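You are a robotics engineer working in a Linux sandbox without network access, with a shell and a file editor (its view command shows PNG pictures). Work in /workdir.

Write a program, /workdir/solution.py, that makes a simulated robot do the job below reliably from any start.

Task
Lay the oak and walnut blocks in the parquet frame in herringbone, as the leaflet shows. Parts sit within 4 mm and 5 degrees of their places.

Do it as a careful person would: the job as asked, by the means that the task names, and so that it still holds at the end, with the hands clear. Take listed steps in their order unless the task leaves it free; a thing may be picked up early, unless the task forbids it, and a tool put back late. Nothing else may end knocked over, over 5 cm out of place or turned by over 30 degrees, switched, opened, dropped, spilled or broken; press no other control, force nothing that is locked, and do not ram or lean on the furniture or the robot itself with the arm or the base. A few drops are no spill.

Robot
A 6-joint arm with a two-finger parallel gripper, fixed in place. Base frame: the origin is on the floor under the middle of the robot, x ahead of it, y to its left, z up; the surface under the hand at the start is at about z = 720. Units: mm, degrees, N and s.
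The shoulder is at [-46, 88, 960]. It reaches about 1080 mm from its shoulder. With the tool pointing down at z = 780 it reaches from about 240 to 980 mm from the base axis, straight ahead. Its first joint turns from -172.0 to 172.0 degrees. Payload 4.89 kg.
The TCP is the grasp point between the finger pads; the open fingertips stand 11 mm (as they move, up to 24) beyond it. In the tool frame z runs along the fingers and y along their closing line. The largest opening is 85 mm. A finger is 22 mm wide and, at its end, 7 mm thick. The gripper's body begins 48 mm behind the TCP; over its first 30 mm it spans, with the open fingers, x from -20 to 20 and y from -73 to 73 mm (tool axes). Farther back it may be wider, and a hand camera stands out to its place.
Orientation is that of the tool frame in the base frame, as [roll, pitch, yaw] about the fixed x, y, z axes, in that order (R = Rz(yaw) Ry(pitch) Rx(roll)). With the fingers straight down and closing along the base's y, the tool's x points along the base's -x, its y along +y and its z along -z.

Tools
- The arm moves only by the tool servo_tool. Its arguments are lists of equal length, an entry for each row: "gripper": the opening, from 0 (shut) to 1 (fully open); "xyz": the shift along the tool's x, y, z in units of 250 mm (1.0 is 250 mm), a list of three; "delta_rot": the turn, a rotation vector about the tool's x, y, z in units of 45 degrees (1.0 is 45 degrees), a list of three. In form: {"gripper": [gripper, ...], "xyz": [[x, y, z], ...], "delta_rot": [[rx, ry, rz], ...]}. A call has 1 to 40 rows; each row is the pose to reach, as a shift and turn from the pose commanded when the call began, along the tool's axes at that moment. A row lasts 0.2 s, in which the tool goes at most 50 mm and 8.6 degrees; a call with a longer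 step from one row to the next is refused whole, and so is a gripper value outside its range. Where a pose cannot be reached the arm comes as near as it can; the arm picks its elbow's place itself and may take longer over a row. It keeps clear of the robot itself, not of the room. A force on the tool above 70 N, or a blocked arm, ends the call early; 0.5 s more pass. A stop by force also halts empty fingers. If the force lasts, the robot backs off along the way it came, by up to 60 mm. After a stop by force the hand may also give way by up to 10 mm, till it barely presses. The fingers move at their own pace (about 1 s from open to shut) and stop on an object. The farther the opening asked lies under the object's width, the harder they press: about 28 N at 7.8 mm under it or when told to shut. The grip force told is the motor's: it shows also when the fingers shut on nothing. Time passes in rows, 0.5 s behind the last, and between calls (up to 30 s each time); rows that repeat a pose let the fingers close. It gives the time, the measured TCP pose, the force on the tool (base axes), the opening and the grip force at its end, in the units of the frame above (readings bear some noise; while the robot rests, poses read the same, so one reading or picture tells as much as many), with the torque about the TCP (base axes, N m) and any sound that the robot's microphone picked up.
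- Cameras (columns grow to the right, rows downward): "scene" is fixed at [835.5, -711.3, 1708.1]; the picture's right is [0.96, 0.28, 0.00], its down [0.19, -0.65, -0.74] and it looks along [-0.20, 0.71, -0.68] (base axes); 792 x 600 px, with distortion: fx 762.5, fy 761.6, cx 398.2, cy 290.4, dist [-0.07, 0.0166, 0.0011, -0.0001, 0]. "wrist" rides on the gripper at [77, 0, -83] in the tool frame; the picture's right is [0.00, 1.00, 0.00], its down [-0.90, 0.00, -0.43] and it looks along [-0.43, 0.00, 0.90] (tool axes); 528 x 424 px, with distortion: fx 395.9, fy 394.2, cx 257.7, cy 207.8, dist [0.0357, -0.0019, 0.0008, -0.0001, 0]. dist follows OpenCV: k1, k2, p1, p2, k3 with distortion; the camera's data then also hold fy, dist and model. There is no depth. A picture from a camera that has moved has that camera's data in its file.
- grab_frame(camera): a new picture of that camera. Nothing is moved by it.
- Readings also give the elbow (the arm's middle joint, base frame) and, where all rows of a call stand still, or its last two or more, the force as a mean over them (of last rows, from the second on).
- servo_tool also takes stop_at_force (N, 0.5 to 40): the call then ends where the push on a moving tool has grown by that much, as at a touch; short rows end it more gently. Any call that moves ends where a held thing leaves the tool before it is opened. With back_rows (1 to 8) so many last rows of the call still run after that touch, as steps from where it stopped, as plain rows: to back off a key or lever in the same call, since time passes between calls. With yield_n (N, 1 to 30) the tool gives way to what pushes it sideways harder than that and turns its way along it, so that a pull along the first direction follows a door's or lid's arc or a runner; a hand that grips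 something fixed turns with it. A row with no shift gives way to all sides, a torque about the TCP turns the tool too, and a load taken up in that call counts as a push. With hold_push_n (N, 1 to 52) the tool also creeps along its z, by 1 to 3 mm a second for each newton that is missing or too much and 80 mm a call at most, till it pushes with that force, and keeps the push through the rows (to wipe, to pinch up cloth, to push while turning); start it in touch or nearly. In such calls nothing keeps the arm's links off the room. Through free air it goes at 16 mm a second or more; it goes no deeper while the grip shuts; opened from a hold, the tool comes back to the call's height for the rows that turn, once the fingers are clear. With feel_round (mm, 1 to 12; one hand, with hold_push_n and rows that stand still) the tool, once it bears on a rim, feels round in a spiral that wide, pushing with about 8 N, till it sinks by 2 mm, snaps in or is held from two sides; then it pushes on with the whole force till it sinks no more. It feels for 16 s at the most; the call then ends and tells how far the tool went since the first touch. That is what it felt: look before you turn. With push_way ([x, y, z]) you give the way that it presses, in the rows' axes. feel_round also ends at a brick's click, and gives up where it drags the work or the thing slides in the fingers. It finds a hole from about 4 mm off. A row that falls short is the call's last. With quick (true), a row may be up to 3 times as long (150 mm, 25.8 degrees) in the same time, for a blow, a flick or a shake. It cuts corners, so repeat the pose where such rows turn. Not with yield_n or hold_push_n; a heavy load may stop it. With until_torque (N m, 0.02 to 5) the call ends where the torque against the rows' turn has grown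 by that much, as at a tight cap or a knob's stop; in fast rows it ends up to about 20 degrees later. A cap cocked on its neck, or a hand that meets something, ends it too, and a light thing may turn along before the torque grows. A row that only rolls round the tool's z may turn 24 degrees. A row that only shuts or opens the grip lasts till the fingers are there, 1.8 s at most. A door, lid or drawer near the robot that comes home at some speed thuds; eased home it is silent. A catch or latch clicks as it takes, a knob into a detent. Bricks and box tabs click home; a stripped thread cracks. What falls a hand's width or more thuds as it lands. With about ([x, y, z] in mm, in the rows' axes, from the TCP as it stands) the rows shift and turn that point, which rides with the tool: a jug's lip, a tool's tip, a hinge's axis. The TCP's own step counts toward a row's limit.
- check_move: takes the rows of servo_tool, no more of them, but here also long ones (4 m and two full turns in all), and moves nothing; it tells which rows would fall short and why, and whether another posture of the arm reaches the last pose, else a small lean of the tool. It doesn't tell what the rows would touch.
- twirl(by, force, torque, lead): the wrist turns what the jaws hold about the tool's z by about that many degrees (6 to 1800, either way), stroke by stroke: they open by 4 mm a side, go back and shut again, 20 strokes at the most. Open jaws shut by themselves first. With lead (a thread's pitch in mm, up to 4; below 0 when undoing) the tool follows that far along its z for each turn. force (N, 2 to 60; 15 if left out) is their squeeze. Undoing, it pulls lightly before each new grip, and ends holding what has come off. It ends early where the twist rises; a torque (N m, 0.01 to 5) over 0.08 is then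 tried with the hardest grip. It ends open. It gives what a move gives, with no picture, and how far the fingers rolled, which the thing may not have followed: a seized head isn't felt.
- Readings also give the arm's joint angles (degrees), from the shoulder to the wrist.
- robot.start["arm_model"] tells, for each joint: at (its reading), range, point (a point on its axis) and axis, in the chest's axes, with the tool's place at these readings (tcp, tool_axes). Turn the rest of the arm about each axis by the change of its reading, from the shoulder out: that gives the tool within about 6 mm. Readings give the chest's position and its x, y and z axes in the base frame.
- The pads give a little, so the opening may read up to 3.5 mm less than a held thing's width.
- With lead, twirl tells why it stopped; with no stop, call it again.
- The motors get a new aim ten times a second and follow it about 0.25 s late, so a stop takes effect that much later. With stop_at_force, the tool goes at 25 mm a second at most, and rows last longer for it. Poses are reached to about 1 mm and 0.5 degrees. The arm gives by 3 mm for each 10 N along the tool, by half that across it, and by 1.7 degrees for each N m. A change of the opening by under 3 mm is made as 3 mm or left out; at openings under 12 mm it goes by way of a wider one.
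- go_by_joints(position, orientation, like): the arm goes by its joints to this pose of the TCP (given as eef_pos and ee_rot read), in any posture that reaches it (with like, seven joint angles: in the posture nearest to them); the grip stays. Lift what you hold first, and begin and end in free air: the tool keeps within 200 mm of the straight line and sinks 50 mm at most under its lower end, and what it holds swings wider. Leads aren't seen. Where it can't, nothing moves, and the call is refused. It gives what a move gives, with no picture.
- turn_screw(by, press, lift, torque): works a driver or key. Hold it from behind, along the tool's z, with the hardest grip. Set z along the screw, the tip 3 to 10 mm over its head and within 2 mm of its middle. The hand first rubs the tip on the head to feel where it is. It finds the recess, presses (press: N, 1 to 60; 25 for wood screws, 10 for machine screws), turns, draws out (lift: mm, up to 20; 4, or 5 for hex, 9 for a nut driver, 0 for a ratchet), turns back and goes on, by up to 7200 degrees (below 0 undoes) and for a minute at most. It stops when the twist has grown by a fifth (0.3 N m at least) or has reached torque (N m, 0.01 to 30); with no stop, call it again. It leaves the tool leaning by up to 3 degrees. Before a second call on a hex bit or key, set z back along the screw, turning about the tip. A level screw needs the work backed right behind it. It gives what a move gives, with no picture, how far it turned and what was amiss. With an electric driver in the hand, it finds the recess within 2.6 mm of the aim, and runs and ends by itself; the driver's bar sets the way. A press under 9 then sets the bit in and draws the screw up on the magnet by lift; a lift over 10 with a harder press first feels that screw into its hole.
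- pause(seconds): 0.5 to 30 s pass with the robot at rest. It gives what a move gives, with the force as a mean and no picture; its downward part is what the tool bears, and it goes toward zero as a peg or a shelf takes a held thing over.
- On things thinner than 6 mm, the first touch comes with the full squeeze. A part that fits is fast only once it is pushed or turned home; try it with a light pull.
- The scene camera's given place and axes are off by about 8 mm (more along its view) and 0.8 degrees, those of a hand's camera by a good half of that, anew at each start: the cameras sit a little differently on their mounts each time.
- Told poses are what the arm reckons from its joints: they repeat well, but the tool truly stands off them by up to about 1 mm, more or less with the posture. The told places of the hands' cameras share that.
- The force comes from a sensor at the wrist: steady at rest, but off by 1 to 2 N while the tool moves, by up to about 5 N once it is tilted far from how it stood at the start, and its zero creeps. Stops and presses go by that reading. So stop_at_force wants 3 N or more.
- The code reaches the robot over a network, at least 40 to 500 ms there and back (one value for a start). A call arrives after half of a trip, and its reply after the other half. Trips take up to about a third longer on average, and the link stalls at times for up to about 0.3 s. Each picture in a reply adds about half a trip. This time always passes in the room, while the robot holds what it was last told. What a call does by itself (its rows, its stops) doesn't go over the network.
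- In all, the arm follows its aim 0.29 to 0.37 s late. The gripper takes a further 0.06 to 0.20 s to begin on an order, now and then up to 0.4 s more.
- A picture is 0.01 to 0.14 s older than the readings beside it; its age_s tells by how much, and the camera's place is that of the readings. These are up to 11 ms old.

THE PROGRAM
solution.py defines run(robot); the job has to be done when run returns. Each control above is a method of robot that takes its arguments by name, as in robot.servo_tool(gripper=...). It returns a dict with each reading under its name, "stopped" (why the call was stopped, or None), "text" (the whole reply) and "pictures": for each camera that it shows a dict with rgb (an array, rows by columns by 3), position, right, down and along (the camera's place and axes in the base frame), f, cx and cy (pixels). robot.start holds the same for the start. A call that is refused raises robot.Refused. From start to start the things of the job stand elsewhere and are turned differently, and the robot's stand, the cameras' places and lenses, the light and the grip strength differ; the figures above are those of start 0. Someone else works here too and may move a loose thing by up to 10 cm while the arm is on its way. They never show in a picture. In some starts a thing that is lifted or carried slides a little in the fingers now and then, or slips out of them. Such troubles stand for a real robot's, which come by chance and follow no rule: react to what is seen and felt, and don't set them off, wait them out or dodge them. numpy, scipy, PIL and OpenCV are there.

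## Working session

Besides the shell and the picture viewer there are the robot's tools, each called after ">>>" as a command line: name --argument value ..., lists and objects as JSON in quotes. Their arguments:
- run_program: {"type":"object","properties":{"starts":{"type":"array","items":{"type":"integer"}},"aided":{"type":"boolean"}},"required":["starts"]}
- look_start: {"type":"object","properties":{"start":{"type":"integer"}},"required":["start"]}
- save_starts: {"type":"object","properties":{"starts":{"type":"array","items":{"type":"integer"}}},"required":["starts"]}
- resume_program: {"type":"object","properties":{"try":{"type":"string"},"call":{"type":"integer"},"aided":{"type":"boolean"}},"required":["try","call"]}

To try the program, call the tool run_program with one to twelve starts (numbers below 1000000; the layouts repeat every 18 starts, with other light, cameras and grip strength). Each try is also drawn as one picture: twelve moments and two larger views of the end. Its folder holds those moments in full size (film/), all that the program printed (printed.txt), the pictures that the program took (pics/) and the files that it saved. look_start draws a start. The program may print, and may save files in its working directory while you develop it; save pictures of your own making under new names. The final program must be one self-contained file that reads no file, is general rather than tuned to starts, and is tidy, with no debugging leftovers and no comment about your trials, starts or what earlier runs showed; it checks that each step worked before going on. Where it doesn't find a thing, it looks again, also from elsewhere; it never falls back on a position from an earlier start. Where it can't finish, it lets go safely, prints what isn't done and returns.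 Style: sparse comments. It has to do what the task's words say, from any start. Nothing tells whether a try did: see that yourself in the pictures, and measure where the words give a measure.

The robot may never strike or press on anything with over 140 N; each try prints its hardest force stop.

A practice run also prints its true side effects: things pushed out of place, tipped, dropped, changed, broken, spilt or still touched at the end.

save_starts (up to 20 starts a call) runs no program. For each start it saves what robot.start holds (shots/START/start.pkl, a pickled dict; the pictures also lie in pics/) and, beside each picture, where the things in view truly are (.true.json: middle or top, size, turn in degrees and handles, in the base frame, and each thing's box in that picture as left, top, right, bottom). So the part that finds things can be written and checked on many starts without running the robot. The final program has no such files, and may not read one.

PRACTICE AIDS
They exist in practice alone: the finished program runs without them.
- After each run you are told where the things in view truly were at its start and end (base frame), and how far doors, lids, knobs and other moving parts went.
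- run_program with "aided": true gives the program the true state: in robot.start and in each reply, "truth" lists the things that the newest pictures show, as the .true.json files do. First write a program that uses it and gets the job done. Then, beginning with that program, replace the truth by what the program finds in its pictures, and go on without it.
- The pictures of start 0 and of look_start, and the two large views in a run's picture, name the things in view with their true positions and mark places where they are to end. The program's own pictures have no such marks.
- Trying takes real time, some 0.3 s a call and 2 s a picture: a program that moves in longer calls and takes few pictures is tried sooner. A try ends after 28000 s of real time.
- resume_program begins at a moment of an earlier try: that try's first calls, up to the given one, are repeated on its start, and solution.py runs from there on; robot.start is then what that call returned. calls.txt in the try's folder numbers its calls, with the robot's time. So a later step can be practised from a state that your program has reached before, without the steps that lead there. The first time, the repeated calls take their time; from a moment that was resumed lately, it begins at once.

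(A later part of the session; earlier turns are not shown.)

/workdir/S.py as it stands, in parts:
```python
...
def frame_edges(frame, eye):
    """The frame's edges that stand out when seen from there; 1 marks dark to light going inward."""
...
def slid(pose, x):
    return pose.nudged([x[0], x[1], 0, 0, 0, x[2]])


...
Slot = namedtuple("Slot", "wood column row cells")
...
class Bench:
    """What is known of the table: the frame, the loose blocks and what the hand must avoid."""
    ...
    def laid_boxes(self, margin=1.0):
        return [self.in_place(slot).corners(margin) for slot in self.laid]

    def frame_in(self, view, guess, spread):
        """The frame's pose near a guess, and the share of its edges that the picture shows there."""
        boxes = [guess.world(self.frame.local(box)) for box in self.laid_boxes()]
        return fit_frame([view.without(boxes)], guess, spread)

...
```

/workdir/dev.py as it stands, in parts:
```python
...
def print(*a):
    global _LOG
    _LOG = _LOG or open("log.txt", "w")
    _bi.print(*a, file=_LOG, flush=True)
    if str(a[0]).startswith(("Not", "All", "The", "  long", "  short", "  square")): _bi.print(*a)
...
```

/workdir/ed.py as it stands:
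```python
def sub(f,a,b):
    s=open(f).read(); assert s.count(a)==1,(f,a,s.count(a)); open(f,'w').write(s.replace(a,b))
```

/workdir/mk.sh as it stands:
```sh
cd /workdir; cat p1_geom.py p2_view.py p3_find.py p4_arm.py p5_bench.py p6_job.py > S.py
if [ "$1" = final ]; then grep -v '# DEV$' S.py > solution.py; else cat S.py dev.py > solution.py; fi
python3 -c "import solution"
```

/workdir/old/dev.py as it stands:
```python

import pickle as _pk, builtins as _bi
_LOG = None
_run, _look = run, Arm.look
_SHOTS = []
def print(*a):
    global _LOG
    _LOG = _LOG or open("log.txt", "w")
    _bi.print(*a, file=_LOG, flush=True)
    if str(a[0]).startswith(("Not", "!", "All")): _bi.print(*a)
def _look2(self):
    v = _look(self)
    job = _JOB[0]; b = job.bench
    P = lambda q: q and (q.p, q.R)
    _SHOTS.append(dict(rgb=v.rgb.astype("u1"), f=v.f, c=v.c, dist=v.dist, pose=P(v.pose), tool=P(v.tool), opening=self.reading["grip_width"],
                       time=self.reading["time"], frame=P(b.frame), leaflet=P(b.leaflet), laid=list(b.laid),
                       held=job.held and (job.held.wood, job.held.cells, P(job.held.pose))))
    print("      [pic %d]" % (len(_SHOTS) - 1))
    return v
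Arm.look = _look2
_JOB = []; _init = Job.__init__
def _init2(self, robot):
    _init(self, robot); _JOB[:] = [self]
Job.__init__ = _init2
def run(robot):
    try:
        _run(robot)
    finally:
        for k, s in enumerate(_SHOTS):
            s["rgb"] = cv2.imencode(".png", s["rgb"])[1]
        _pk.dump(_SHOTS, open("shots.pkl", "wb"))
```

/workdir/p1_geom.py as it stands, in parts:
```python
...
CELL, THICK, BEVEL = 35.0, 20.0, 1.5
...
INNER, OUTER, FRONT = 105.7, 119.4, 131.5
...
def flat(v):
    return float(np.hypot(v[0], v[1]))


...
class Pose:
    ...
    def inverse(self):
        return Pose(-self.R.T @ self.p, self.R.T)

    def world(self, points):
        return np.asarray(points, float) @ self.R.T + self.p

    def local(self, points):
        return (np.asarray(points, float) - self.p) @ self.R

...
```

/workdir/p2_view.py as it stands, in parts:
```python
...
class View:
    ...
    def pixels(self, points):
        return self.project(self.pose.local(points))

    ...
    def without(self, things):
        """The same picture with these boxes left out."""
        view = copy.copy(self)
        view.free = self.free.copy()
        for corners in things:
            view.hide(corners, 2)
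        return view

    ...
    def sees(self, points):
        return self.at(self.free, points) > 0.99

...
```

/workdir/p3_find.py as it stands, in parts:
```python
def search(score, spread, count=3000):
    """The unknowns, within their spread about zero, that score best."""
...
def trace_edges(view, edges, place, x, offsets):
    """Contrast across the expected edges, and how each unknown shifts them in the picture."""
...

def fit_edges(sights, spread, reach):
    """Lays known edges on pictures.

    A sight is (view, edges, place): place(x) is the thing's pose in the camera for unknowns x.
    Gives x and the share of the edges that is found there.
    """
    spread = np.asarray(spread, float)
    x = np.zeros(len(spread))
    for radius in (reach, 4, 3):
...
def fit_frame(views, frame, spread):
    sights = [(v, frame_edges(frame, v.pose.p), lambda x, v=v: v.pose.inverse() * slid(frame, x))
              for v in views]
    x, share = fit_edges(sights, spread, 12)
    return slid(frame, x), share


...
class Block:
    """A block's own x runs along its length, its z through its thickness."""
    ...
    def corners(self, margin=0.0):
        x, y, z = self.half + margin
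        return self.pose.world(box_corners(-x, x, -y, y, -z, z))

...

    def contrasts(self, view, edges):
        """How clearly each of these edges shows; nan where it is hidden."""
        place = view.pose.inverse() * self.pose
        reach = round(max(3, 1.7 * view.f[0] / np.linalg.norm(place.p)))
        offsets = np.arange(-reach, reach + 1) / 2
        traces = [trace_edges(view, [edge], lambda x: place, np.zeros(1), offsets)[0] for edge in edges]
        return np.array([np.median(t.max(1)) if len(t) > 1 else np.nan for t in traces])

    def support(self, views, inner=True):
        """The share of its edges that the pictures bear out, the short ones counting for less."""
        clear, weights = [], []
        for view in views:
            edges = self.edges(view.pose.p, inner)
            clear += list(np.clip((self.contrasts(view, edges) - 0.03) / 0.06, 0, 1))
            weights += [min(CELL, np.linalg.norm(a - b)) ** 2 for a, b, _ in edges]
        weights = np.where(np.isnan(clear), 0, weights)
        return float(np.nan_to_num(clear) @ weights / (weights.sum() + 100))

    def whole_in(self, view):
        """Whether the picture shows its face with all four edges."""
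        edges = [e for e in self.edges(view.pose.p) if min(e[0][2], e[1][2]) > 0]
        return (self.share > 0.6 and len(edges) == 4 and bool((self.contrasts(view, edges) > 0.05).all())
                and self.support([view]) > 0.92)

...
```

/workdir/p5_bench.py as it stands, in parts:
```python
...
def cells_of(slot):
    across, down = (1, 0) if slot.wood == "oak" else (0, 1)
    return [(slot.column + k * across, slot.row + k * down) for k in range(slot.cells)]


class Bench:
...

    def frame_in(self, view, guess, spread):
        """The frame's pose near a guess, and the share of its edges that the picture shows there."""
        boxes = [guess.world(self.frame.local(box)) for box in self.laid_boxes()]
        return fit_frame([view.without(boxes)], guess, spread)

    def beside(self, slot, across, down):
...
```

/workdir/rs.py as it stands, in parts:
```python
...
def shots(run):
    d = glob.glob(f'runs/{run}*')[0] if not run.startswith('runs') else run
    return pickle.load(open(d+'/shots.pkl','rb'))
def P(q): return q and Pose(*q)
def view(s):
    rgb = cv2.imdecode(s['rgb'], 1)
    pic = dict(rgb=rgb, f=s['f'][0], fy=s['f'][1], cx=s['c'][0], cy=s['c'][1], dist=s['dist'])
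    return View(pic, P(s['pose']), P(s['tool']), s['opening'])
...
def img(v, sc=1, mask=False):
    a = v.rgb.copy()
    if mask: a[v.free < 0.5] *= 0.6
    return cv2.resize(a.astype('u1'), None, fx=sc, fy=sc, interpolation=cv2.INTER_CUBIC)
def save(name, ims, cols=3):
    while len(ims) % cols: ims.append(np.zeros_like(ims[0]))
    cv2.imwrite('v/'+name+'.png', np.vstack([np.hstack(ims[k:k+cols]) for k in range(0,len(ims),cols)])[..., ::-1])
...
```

View /workdir/runs/023_start1018/film.png

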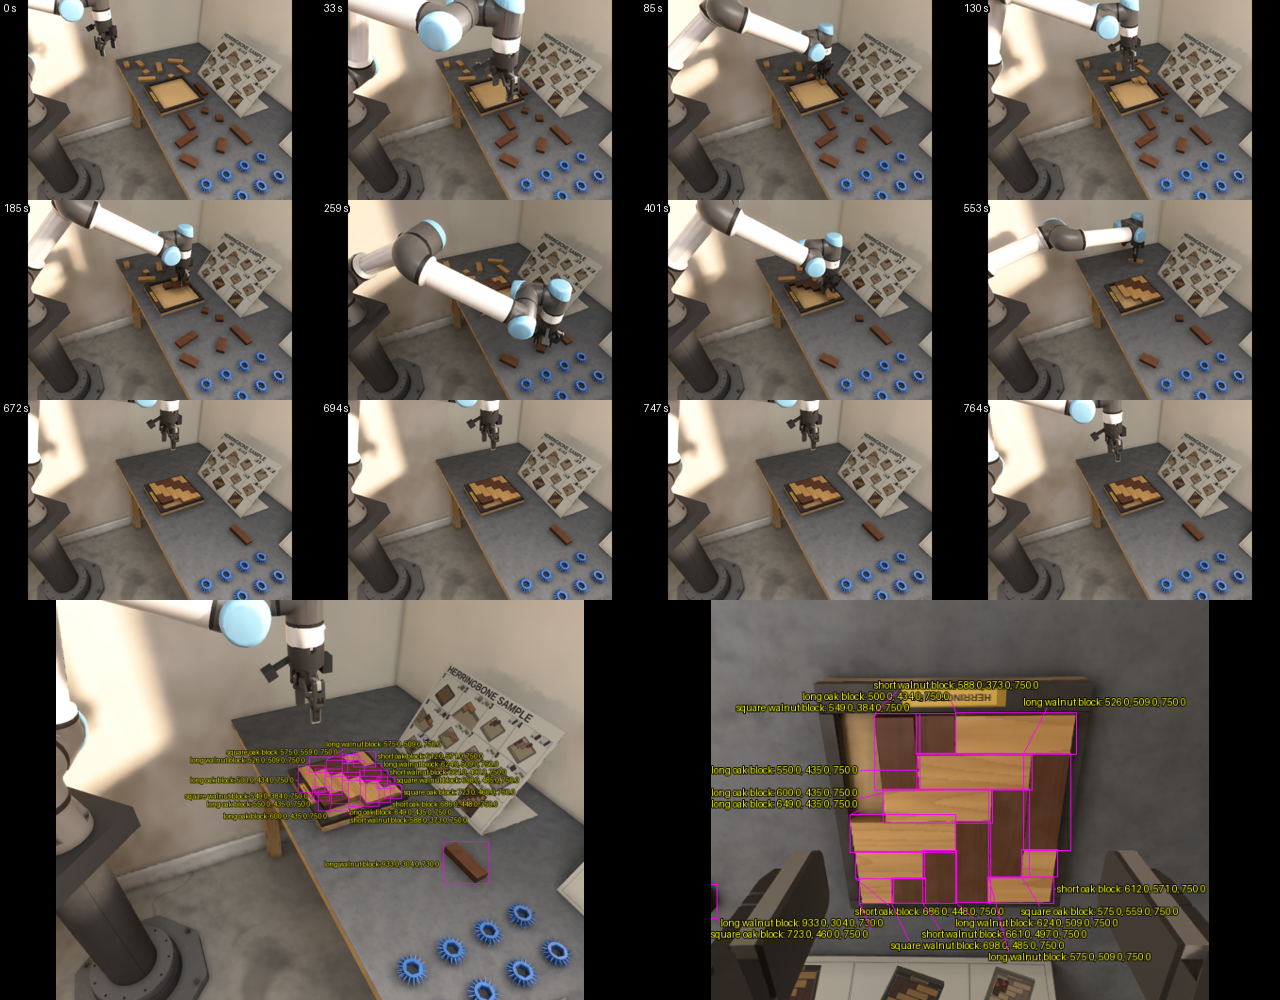

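```bash
cd /workdir; ls runs/023_start1018/pics/*.png | wc -l; ls runs/023_start1018/pics | grep png | tr '\n' ' '; tail -150 runs/023_start1018/calls.txt | awk '{printf "%s:%s:%s ", $1,$2,substr($4,1,1)}'; cat runs/023_start1018/pics/$(ls runs/023_start1018/pics | grep wrist.json | tail -1)
```

```text
99
000_scene.png 000_wrist.png 002_scene.png 004_wrist.png 012_wrist.png 015_wrist.png 017_wrist.png 020_wrist.png 023_wrist.png 025_wrist.png 027_wrist.png 030_wrist.png 032_wrist.png 035_wrist.png 044_wrist.png 063_wrist.png 066_wrist.png 073_wrist.png 092_wrist.png 094_wrist.png 101_wrist.png 118_wrist.png 120_wrist.png 127_wrist.png 145_wrist.png 147_wrist.png 154_wrist.png 171_wrist.png 173_wrist.png 180_wrist.png 197_wrist.png 199_wrist.png 206_wrist.png 222_wrist.png 224_wrist.png 231_wrist.png 247_wrist.png 249_wrist.png 257_wrist.png 273_wrist.png 275_wrist.png 282_wrist.png 297_wrist.png 299_wrist.png 306_wrist.png 322_wrist.png 324_wrist.png 331_wrist.png 347_wrist.png 349_wrist.png 356_wrist.png 371_wrist.png 373_wrist.png 379_wrist.png 395_wrist.png 397_wrist.png 403_wrist.png 419_wrist.png 421_wrist.png 423_wrist.png 425_scene.png 427_wrist.png 429_wrist.png 431_scene.png 433_wrist.png 435_wrist.png 437_scene.png 439_wrist.png 441_wrist.png 443_wrist.png 445_wrist.png 447_scene.png 449_wrist.png 451_wrist.png 453_wrist.png 455_wrist.png 457_wrist.png 459_wrist.png 461_wrist.png 469_wrist.png 471_scene.png 473_wrist.png 475_wrist.png 477_scene.png 479_wrist.png 481_wrist.png 483_scene.png 485_wrist.png 487_wrist.png 489_wrist.png 491_wrist.png 493_scene.png 495_wrist.png 497_wrist.png 499_scene.png 501_wrist.png 503_wrist.png 505_scene.png 507_wrist.png 311:559.0:g 312:560.4:s 313:561.5:s 314:563.4:s 315:564.9:s 316:568.9:s 317:570.8:s 318:572.3:s 319:573.9:s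 320:575.0:s 321:576.1:s 322:578.8:s 323:579.9:s 324:583.2:s 325:583.4:g 326:586.0:s 327:586.1:g 328:587.4:s 329:589.9:s 330:591.8:s 331:593.3:s 332:597.0:s 333:597.1:g 334:598.5:s 335:599.6:s 336:601.5:s 337:603.0:s 338:606.9:s 339:609.0:s 340:610.5:s 341:614.5:s 342:616.2:s 343:617.3:s 344:618.4:s 345:621.1:s 346:622.2:s 347:623.9:s 348:624.0:g 349:627.9:s 350:627.9:g 351:629.1:s 352:631.6:s 353:633.6:s 354:635.1:s 355:639.1:s 356:639.2:g 357:640.6:s 358:641.7:s 359:643.6:s 360:645.1:s 361:649.0:s 362:651.0:s 363:652.5:s 364:656.4:s 365:658.1:s 366:659.2:s 367:660.3:s 368:663.1:s 369:664.2:s 370:665.9:s 371:666.0:g 372:667.6:s 373:667.7:g 374:669.4:s 375:669.5:g 376:671.5:s 377:671.6:g 378:673.9:s 379:674.0:g 380:675.7:s 381:675.8:g 382:677.8:s 383:677.9:g 384:680.1:s 385:680.2:g 386:681.9:s 387:682.0:g 388:684.0:s 389:684.1:g 390:686.3:s 391:686.4:g 392:688.1:s 393:688.2:g 394:689.8:s 395:689.9:g 396:691.4:s 397:691.5:g 398:693.5:s 399:693.6:g 400:695.8:s 401:695.9:g 402:697.7:s 403:697.8:g 404:699.3:s 405:699.4:g 406:701.0:s 407:701.1:g 408:702.8:s 409:702.8:g 410:704.4:s 411:704.5:g 412:708.0:s 413:708.0:g 414:710.4:s 415:711.7:s 416:714.8:s 417:715.9:s 418:718.8:s 419:719.9:s 420:722.8:s 421:722.9:g 422:724.9:s 423:725.0:g 424:727.2:s 425:727.3:g 426:729.1:s 427:729.1:g 428:731.1:s 429:731.2:g 430:733.5:s 431:733.6:g 432:735.3:s 433:735.4:g 434:737.4:s 435:737.4:g 436:739.7:s 437:739.8:g 438:741.5:s 439:741.6:g 440:743.2:s 441:743.2:g 442:744.9:s 443:745.0:g 444:747.0:s 445:747.0:g 446:749.3:s 447:749.4:g 448:751.2:s 449:751.3:g 450:753.3:s 451:753.4:g 452:755.6:s 453:755.7:g 454:757.4:s 455:757.5:g 456:759.5:s 457:759.6:g 458:761.8:s 459:761.9:g 460:763.6:s {"position": [468.6, 354.1, 1122.6], "right": [-0.448, 0.8941, 0.0014], "down": [0.807, 0.4037, 0.431], "along":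 [0.3847, 0.1942, -0.9023], "f": 395.9, "cx": 257.7, "cy": 207.8, "fy": 394.2, "dist": [0.0357, -0.0019, 0.0008, -0.0001, 0], "model": "radial", "age_s": 0.043}
```

```bash
cd /workdir && bash mk.sh
```

```text
(no output)
```

>>> run_program --starts '[1018]' --aided true

```text
start 1018: the program ran to its end; ended at 779 s after 439 calls; force stops 0; side effects: none; picture: runs/024_start1018/film.png
truly, at the start (base frame, mm): short oak block middle [204.0, 643.0, 730.0], turned -54.0 degrees; square oak block middle [531.0, 613.0, 730.0], turned -38.0 degrees; long walnut block middle [970.0, 294.0, 730.0], turned 139.0 degrees; long walnut block middle [720.0, 289.0, 730.0], turned -44.0 degrees; long walnut block middle [748.0, 185.0, 730.0], turned 57.0 degrees; short walnut block middle [896.0, 206.0, 730.0], turned 89.0 degrees; square walnut block middle [864.0, 362.0, 730.0], turned -166.0 degrees; square oak block middle [367.0, 603.0, 730.0], turned -24.0 degrees; short oak block middle [285.0, 683.0, 730.0], turned -35.0 degrees; long oak block middle [402.0, 535.0, 730.0], turned -154.0 degrees; long oak block middle [422.0, 688.0, 730.0], turned 118.0 degrees; long oak block middle [500.0, 804.0, 730.0], turned 12.0 degrees; long oak block middle [578.0, 718.0, 730.0], turned 144.0 degrees; square walnut block middle [789.0, 392.0, 730.0], turned -89.0 degrees; short walnut block middle [785.0, 87.0, 730.0], turned 170.0 degrees; long walnut block middle [731.0, 557.0, 730.0], turned 132.0 degrees
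truly, at the end (base frame, mm): short oak block middle [686.0, 448.0, 750.0], turned 135.0 degrees; square oak block middle [575.0, 559.0, 750.0], turned -45.0 degrees; long walnut block middle [624.0, 361.0, 750.0], turned -135.0 degrees; long walnut block middle [624.0, 509.0, 750.0], turned 45.0 degrees; long walnut block middle [526.0, 510.0, 750.0], turned 45.0 degrees; short walnut block middle [661.0, 497.0, 750.0], turned 45.0 degrees; square walnut block middle [550.0, 386.0, 750.0], turned -135.0 degrees; square oak block middle [723.0, 461.0, 750.0], turned -45.0 degrees; short oak block middle [612.0, 571.0, 750.0], turned 135.0 degrees; long oak block middle [649.0, 436.0, 750.0], turned 135.0 degrees; long oak block middle [550.0, 435.0, 750.0], turned -45.0 degrees; long oak block middle [501.0, 435.0, 750.0], turned -45.0 degrees; long oak block middle [599.0, 436.0, 750.0], turned 135.0 degrees; square walnut block middle [698.0, 485.0, 750.0], turned -135.0 degrees; short walnut block middle [587.0, 374.0, 750.0], turned -135.0 degrees; long walnut block middle [575.0, 510.0, 750.0], turned -135.0 degrees
All 16 blocks are laid.
time 778.4 creep [-0.3  0.3] 0.06
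worst xy, z, yaw, tilt [1.5 0.  0.  0. ]
```

```bash
cd /workdir && grep -E "frame|spot|hover|trouble|pic" runs/024_start1018/log.txt | tr -s ' ' | tr '\n' '|' | sed 's/| \[pic /#/g' | cut -c1-5000
```

```text
 [pic 0]| spot [592. 457. 740.] -45 1.08 0.49#1]#2]#3]#4]|frame [598.9 459.2 739. ] -45.1 [ 73.1 -2.9 -82.1] 0.92#5]#6]#7]#8]#9]#10]#11]| hover [-1.2 0.2] -0.01 0.89#12]| frame [1.3 0. ] 0.12 0.88#13]#14]| hover [-1.4 -0.2] -0.04 1.0#15]| frame [0.9 0. ] 0.11 0.85#16]| frame [-0.2 0.2] 0.02 0.86#17]| frame [ 0.2 -0.2] -0.06 0.8#18]#19]| hover [-0. 0.] -0.04 0.68#20]| frame [-0.1 0.2] 0.03 0.86#21]#22]| hover [-0.1 -1.1] 0.07 0.96#23]| frame [0.5 1.2] -0.08 0.88#24]#25]| hover [-0.6 0. ] -0.03 0.91#26]| frame [ 0.2 -0. ] 0.02 0.85#27]#28]| hover [-0.9 -0.8] -0.03 1.0#29]| frame [0.9 0.8] 0.04 0.86#30]#31]| hover [-1.1 0.3] -0.02 0.94#32]| frame [ 1.1 -0.5] 0.1 0.83#33]#34]| hover [0.1 0.2] 0.07 0.8#35]| frame [-0.1 0.3] -0.09 0.83#36]#37]| hover [-0.9 0.3] -0.01 1.0#38]| frame [ 0.9 -0.3] -0.02 0.78#39]#40]| hover [-1.2 0.2] -0.05 1.0#41]| frame [ 1.2 -0.1] 0.02 0.75#42]#43]| hover [0.3 0.6] -0.25 1.0#44]| frame [-0.3 -0.8] 0.29 0.77#45]#46]| hover [0.5 0.3] -0.27 1.0#47]| frame [-0.4 -0.3] 0.21 0.76#48]#49]| hover [ 0.1 -0.1] -0.11 0.87#50]| frame [-0. 0.] 0.2 0.7#51]#52]| hover [-0.4 -0.1] -0.13 1.0#53]| frame [ 0.5 -0.1] 0.1 0.66#54]#55]| hover [-0.2 0.4] -0.09 0.97#56]| frame [ 0. -8.] 0.01 0.66#57]| frame [-0.4 7.6] 0.0 0.84#58]| frame [0.5 0.1] 0.04 0.67#59]#60]| frame [-0.1 -0.1] 0.03 0.66#61]#62]#63]#64]#65]| hover [-0.1 0.2] -0.1 1.0#66]| frame [ 0. -8.] 0.04 0.73#67]| frame [0.3 7.8] -0.01 0.77#68]| frame [ 0.2 -7.6] -0.05 0.74#69]| frame [-0.3 7.7] 0.02 0.98|! trouble the frame was lost from sight|
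```

```bash
cd /workdir && cat > t29.py <<'E'
from rs import *
import sys
S=shots('runs/024_start1018'); ims=[]
true=P(S[55]['frame'])
for i in (56,66):
    s=S[i]; v=view(s); B=Bench(None); B.frame=true; B.laid=[Slot(*x) for x in s['laid']]
    for y in (0,-7):
        g=slid(true,[0,y,0]); f,sh=B.frame_in(v,g,(4,4,1.5))
        w=v.without([g.world(true.local(b)) for b in B.laid_boxes()])
        a=img(w,2,True); a=np.clip(255*(a/255.)**0.6,0,255).astype('u1')
        for p,q,sg in frame_edges(f,v.pose.p):
            pts=f.world(np.linspace(p,q,24)); px=(v.pixels(pts)+0.5)*2
            for u,ok in zip(px,w.sees(pts)): cv2.circle(a,tuple(u.round().astype(int)),1,(0,255,0) if ok else (255,0,0),-1)
        cv2.putText(a,f'{i} {true.local(f.p)[:2].round(1)} {sh:.2f}',(5,30),0,0.9,(255,255,0),2); ims.append(a[:,100:960])
save('a',ims,2)
E
python3 t29.py
```

```text
(no output)
```

View /workdir/v/a.png

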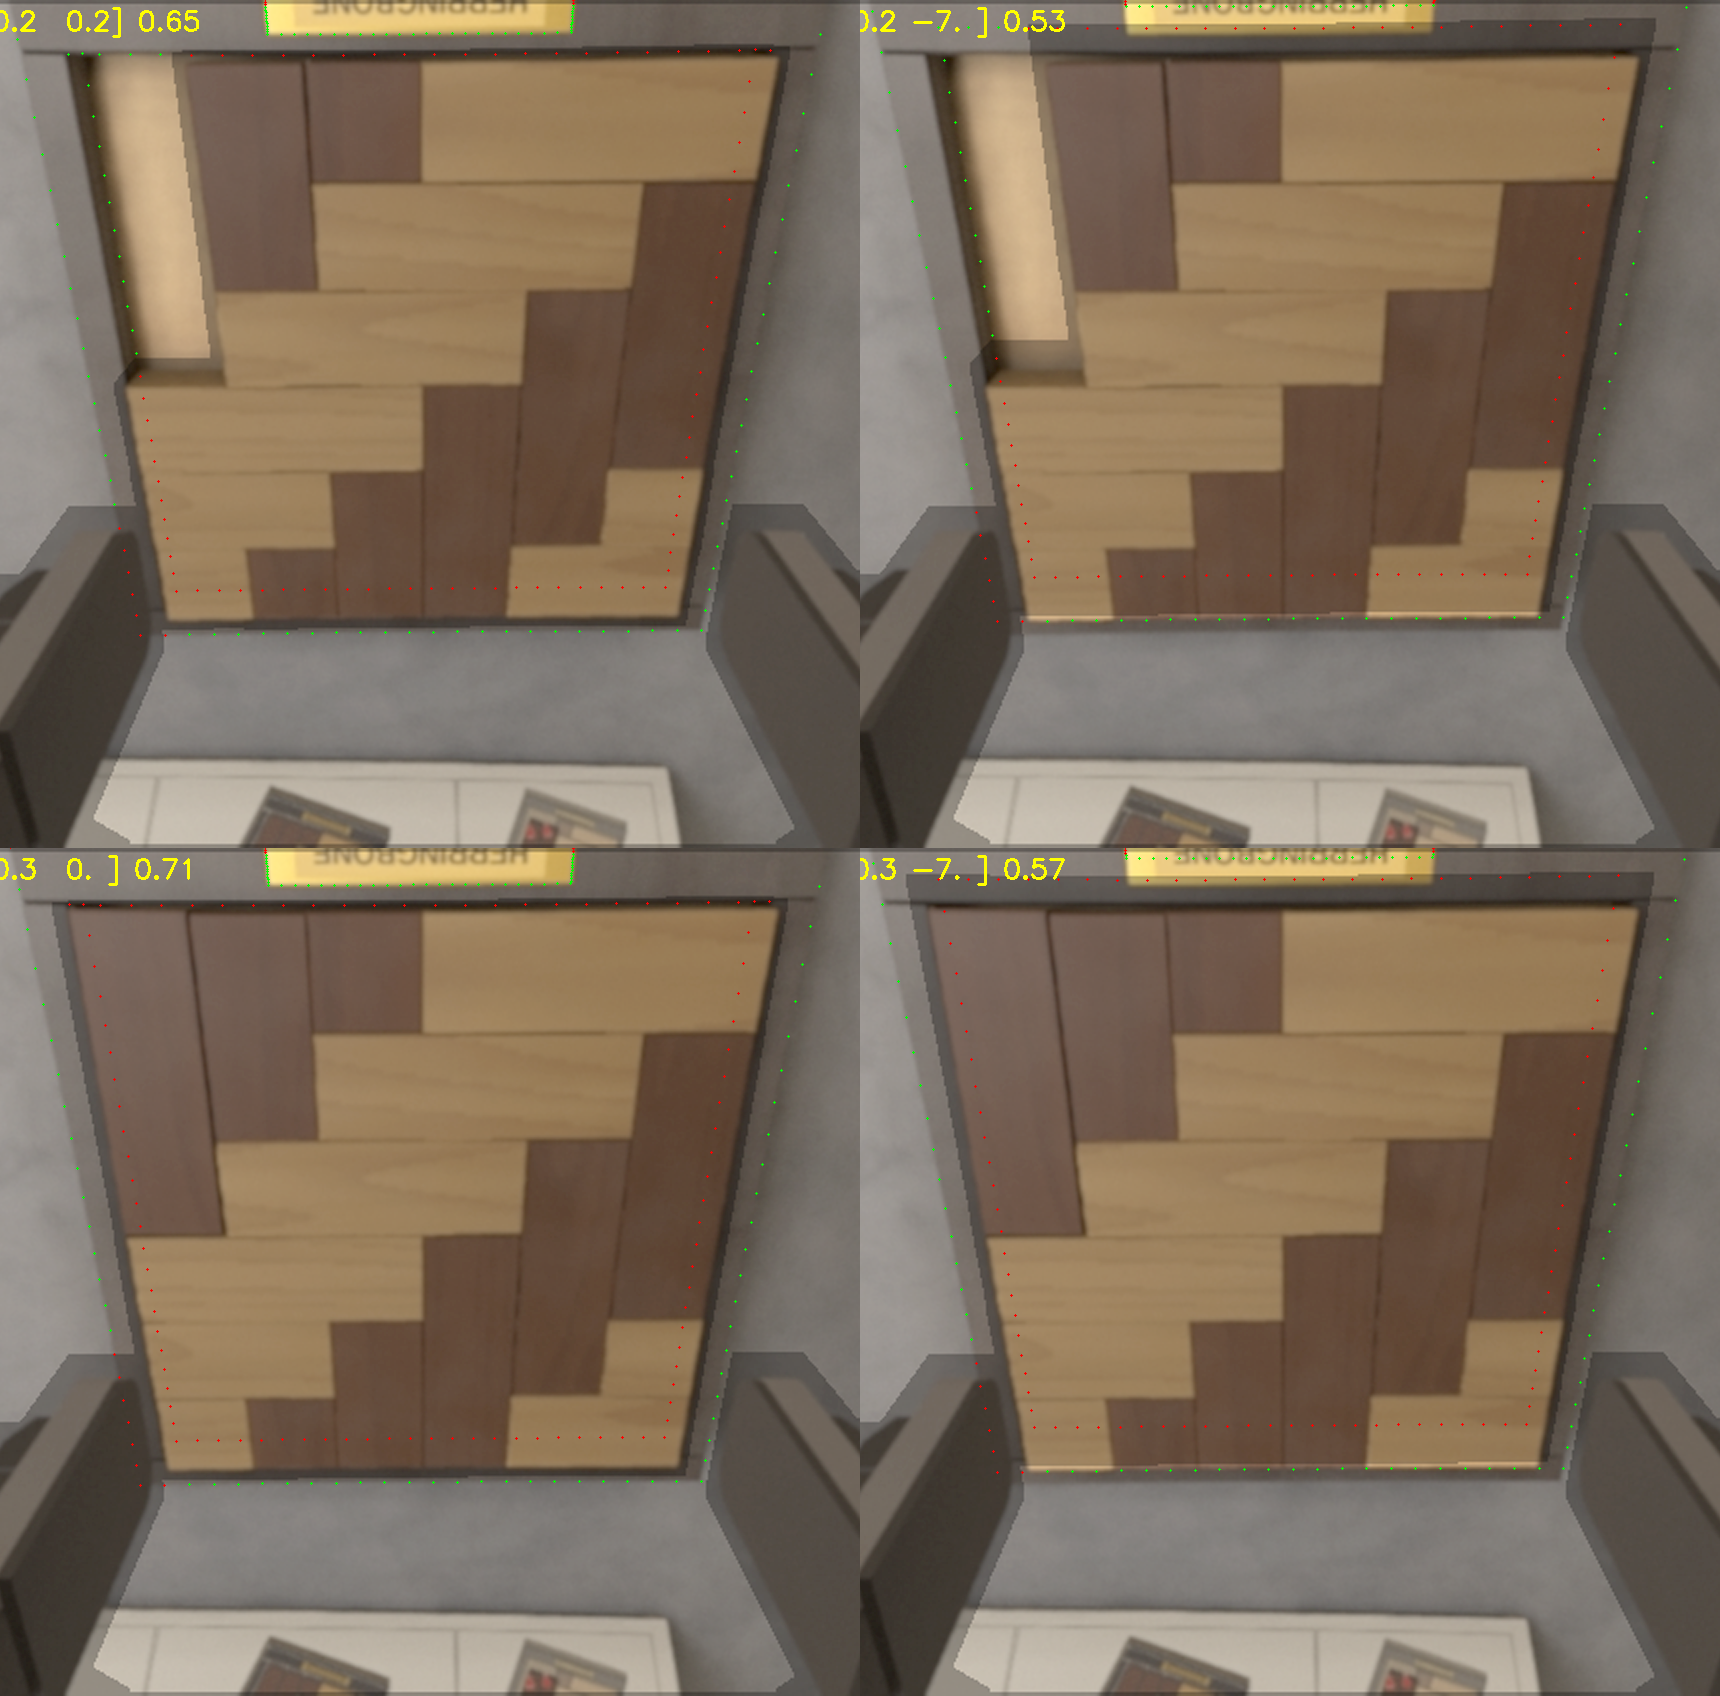

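```bash
cd /workdir && python3 - <<'E'
from ed import sub
sub('p3_find.py','''    def contrasts(self, view, edges):
        """How clearly each of these edges shows; nan where it is hidden."""
        place = view.pose.inverse() * self.pose
        reach = round(max(3, 1.7 * view.f[0] / np.linalg.norm(place.p)))
        offsets = np.arange(-reach, reach + 1) / 2
        traces = [trace_edges(view, [edge], lambda x: place, np.zeros(1), offsets)[0] for edge in edges]
        return np.array([np.median(t.max(1)) if len(t) > 1 else np.nan for t in traces])

''','')
sub('p3_find.py','''def fit_edges(sights, spread, reach):''','''def contrasts(view, pose, edges, slack=0.85):
    """How clearly each edge of a thing shows within that slack of its place; nan where it is hidden."""
    place = view.pose.inverse() * pose
    reach = round(max(3, 2 * slack * view.f[0] / np.linalg.norm(place.p)))
    offsets = np.arange(-reach, reach + 1) / 2
    traces = [trace_edges(view, [edge], lambda x: place, np.zeros(1), offsets)[0] for edge in edges]
    return np.array([np.median(t.max(1)) if len(t) > 1 else np.nan for t in traces])


def fit_edges(sights, spread, reach):''')
sub('p3_find.py','(self.contrasts(view, edges) - 0.03)','(contrasts(view, self.pose, edges) - 0.03)')
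sub('p3_find.py','bool((self.contrasts(view, edges) > 0.05).all())','bool((contrasts(view, self.pose, edges) > 0.05).all())')
sub('p5_bench.py','''    def frame_in(self, view, guess, spread):
        """The frame's pose near a guess, and the share of its edges that the picture shows there."""
        boxes = [guess.world(self.frame.local(box)) for box in self.laid_boxes()]
        return fit_frame([view.without(boxes)], guess, spread)
''','''    def seams(self):
        """The edges where laid oak meets laid walnut, in the frame's axes."""
        woods, seams = {cell: slot.wood for slot in self.laid for cell in cells_of(slot)}, []
        for (column, row), wood in woods.items():
            corner = np.array([(column + 1) * CELL - INNER, INNER - (row + 1) * CELL, THICK])
            for neighbour, along in (((column + 1, row), [0, CELL, 0]), ((column, row + 1), [-CELL, 0, 0])):
                if woods.get(neighbour, wood) != wood:
                    seams.append((corner, corner + along, 0))
        return seams

    def frame_in(self, view, guess, spread):
        """The frame's pose near a guess, and the share of its edges and seams that the picture shows there."""
        boxes = [guess.world(self.frame.local(box)) for box in self.laid_boxes()]
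        frame, share = fit_frame([view.without(boxes)], guess, spread)
        seams = contrasts(view, frame, self.seams(), 2.5)
        seams = seams[~np.isnan(seams)]
        return frame, (16 * share + (seams > 0.15).sum()) / (16 + len(seams))
''')
E
bash mk.sh; cat > t30.py <<'E'
from rs import *
import re,sys
from multiprocessing import Pool
def job(d):
    S=shots(d); out=[]; pic=None
    for l in open(d+'/log.txt'):
        m=re.search(r'\[pic (\d+)\]',l)
        if m: pic=int(m.group(1))
        kind=l.split()[0] if l.startswith(('  frame','  hover')) else None
        if not kind: continue
        s=S[pic]
        if d.endswith('1018') and pic>55: true=P(S[55]['frame'])
        else: true=P(s['frame'])
        if kind=='frame' and len(s['laid'])<9 and pic%3: continue
        v=view(s); B=Bench(None); B.frame=true; B.laid=[Slot(*x) for x in s['laid']]
        if s['held']: v=v.without([Block(s['held'][0],s['held'][1],v.tool*P(s['held'][2])).corners(2)])
        old=lambda g,sp: fit_frame([v.without([g.world(true.local(b)) for b in B.laid_boxes()])],g,sp)
        sp=(4,4,1.5) if kind=='frame' else (1.5,1.5,0.25)
        f,sh=B.frame_in(v,true,sp); sh0=old(true,sp)[1]
        c=contrasts(v,f,B.seams(),2.5)
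        if kind=='frame':
            al=[(B.frame_in(v,g,(5,5,3.5)),g) for g in [slid(true,[x,y,0]) for x,y in ((0,-7),(0,7),(7,0),(-7,0),(0,-14),(0,14),(14,0),(-14,0))]]
            al=[(a[1],old(g,(5,5,3.5))[1]) for a,g in al if flat(a[0].p-f.p)>3]
        else:
            al=[(B.frame_in(v,g,sp),g) for g in [slid(true,[x,y,0]) for x,y in ((0,-8),(0,8),(8,0),(-8,0),(30,0),(0,30))]]
            al=[(a[1],old(g,sp)[1]) for a,g in al if flat(a[0].p-f.p)>3]
        al=np.max(al,0) if al else (0,0)
        out.append((d[5:],pic,kind,len(B.laid),sh0,sh,al[1],al[0],np.nanmin(np.r_[c,9]),int(np.sum(~np.isnan(c))),flat(f.p-true.p)))
    return out
runs=sorted(glob.glob('runs/02[124]_*'))
with Pool(2) as p: R=sum(p.map(job,runs),[])
pickle.dump(R,open('t30.pkl','wb'))
for kind in ('frame','hover'):
    for lo,hi in ((0,4),(5,8),(9,12),(13,14),(15,16)):
        A=np.array([r[4:] for r in R if r[2]==kind and lo<=r[3]<=hi])
        print(kind,lo,hi,len(A),'true old',np.percentile(A[:,0],[0,5,50]).round(2),'new',np.percentile(A[:,1],[0,5,50]).round(2),'alias old',np.percentile(A[:,2],[50,95,100]).round(2),'new',np.percentile(A[:,3],[50,95,100]).round(2),'margin',(A[:,0]-A[:,2]).min().round(2),(A[:,1]-A[:,3]).min().round(2),'seam',np.percentile(A[:,4],[0,5,50]).round(2))
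E
time python3 t30.py
```

```text
frame 0 4 62 true old [0.83 0.84 0.88] new [0.83 0.84 0.89] alias old [0.66 0.72 0.73] new [0.65 0.69 0.73] margin 0.12 0.12 seam [0.36 0.42 9.  ]
frame 5 8 47 true old [0.79 0.8  0.85] new [0.84 0.84 0.88] alias old [0.71 0.75 0.77] new [0.67 0.78 0.81] margin 0.08 0.06 seam [0.32 0.36 0.45]
frame 9 12 100 true old [0.75 0.79 0.86] new [0.84 0.87 0.92] alias old [0.67 0.78 0.81] new [0.69 0.82 0.86] margin 0.01 0.01 seam [0.31 0.34 0.43]
frame 13 14 63 true old [0.67 0.75 0.84] new [0.83 0.87 0.91] alias old [0.7  0.79 0.81] new [0.64 0.71 0.76] margin 0.03 0.16 seam [0.32 0.34 0.43]
frame 15 16 59 true old [0.65 0.67 0.84] new [0.83 0.85 0.93] alias old [0.82 0.99 1.  ] new [0.66 0.72 0.76] margin -0.03 0.18 seam [0.02 0.31 0.42]
hover 0 4 102 true old [0.58 0.8  0.94] new [0.58 0.81 0.94] alias old [0.84 1.   1.  ] new [0.82 1.   1.  ] margin -0.18 -0.18 seam [0.24 0.32 9.  ]
hover 5 8 82 true old [0.59 0.64 0.9 ] new [0.59 0.64 0.91] alias old [0.82 0.95 1.  ] new [0.76 0.92 1.  ] margin -0.17 -0.17 seam [0.25 0.29 0.61]
hover 9 12 87 true old [0.6  0.81 1.  ] new [0.66 0.85 1.  ] alias old [0.93 1.   1.  ] new [0.82 0.95 1.  ] margin -0.26 -0.17 seam [0.26 0.29 0.46]
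hover 13 14 40 true old [0.86 0.88 0.93] new [0.89 0.9  0.94] alias old [0.78 0.88 0.88] new [0.73 0.77 0.84] margin 0.04 0.09 seam [0.29 0.31 0.44]
hover 15 16 21 true old [0.88 0.97 1.  ] new [0.91 0.98 1.  ] alias old [0.93 0.96 0.96] new [0.86 0.9  0.91] margin 0.02 0.07 seam [0.25 0.25 0.38]
real	2m32.976s
user	5m1.551s
sys	0m0.378s
```

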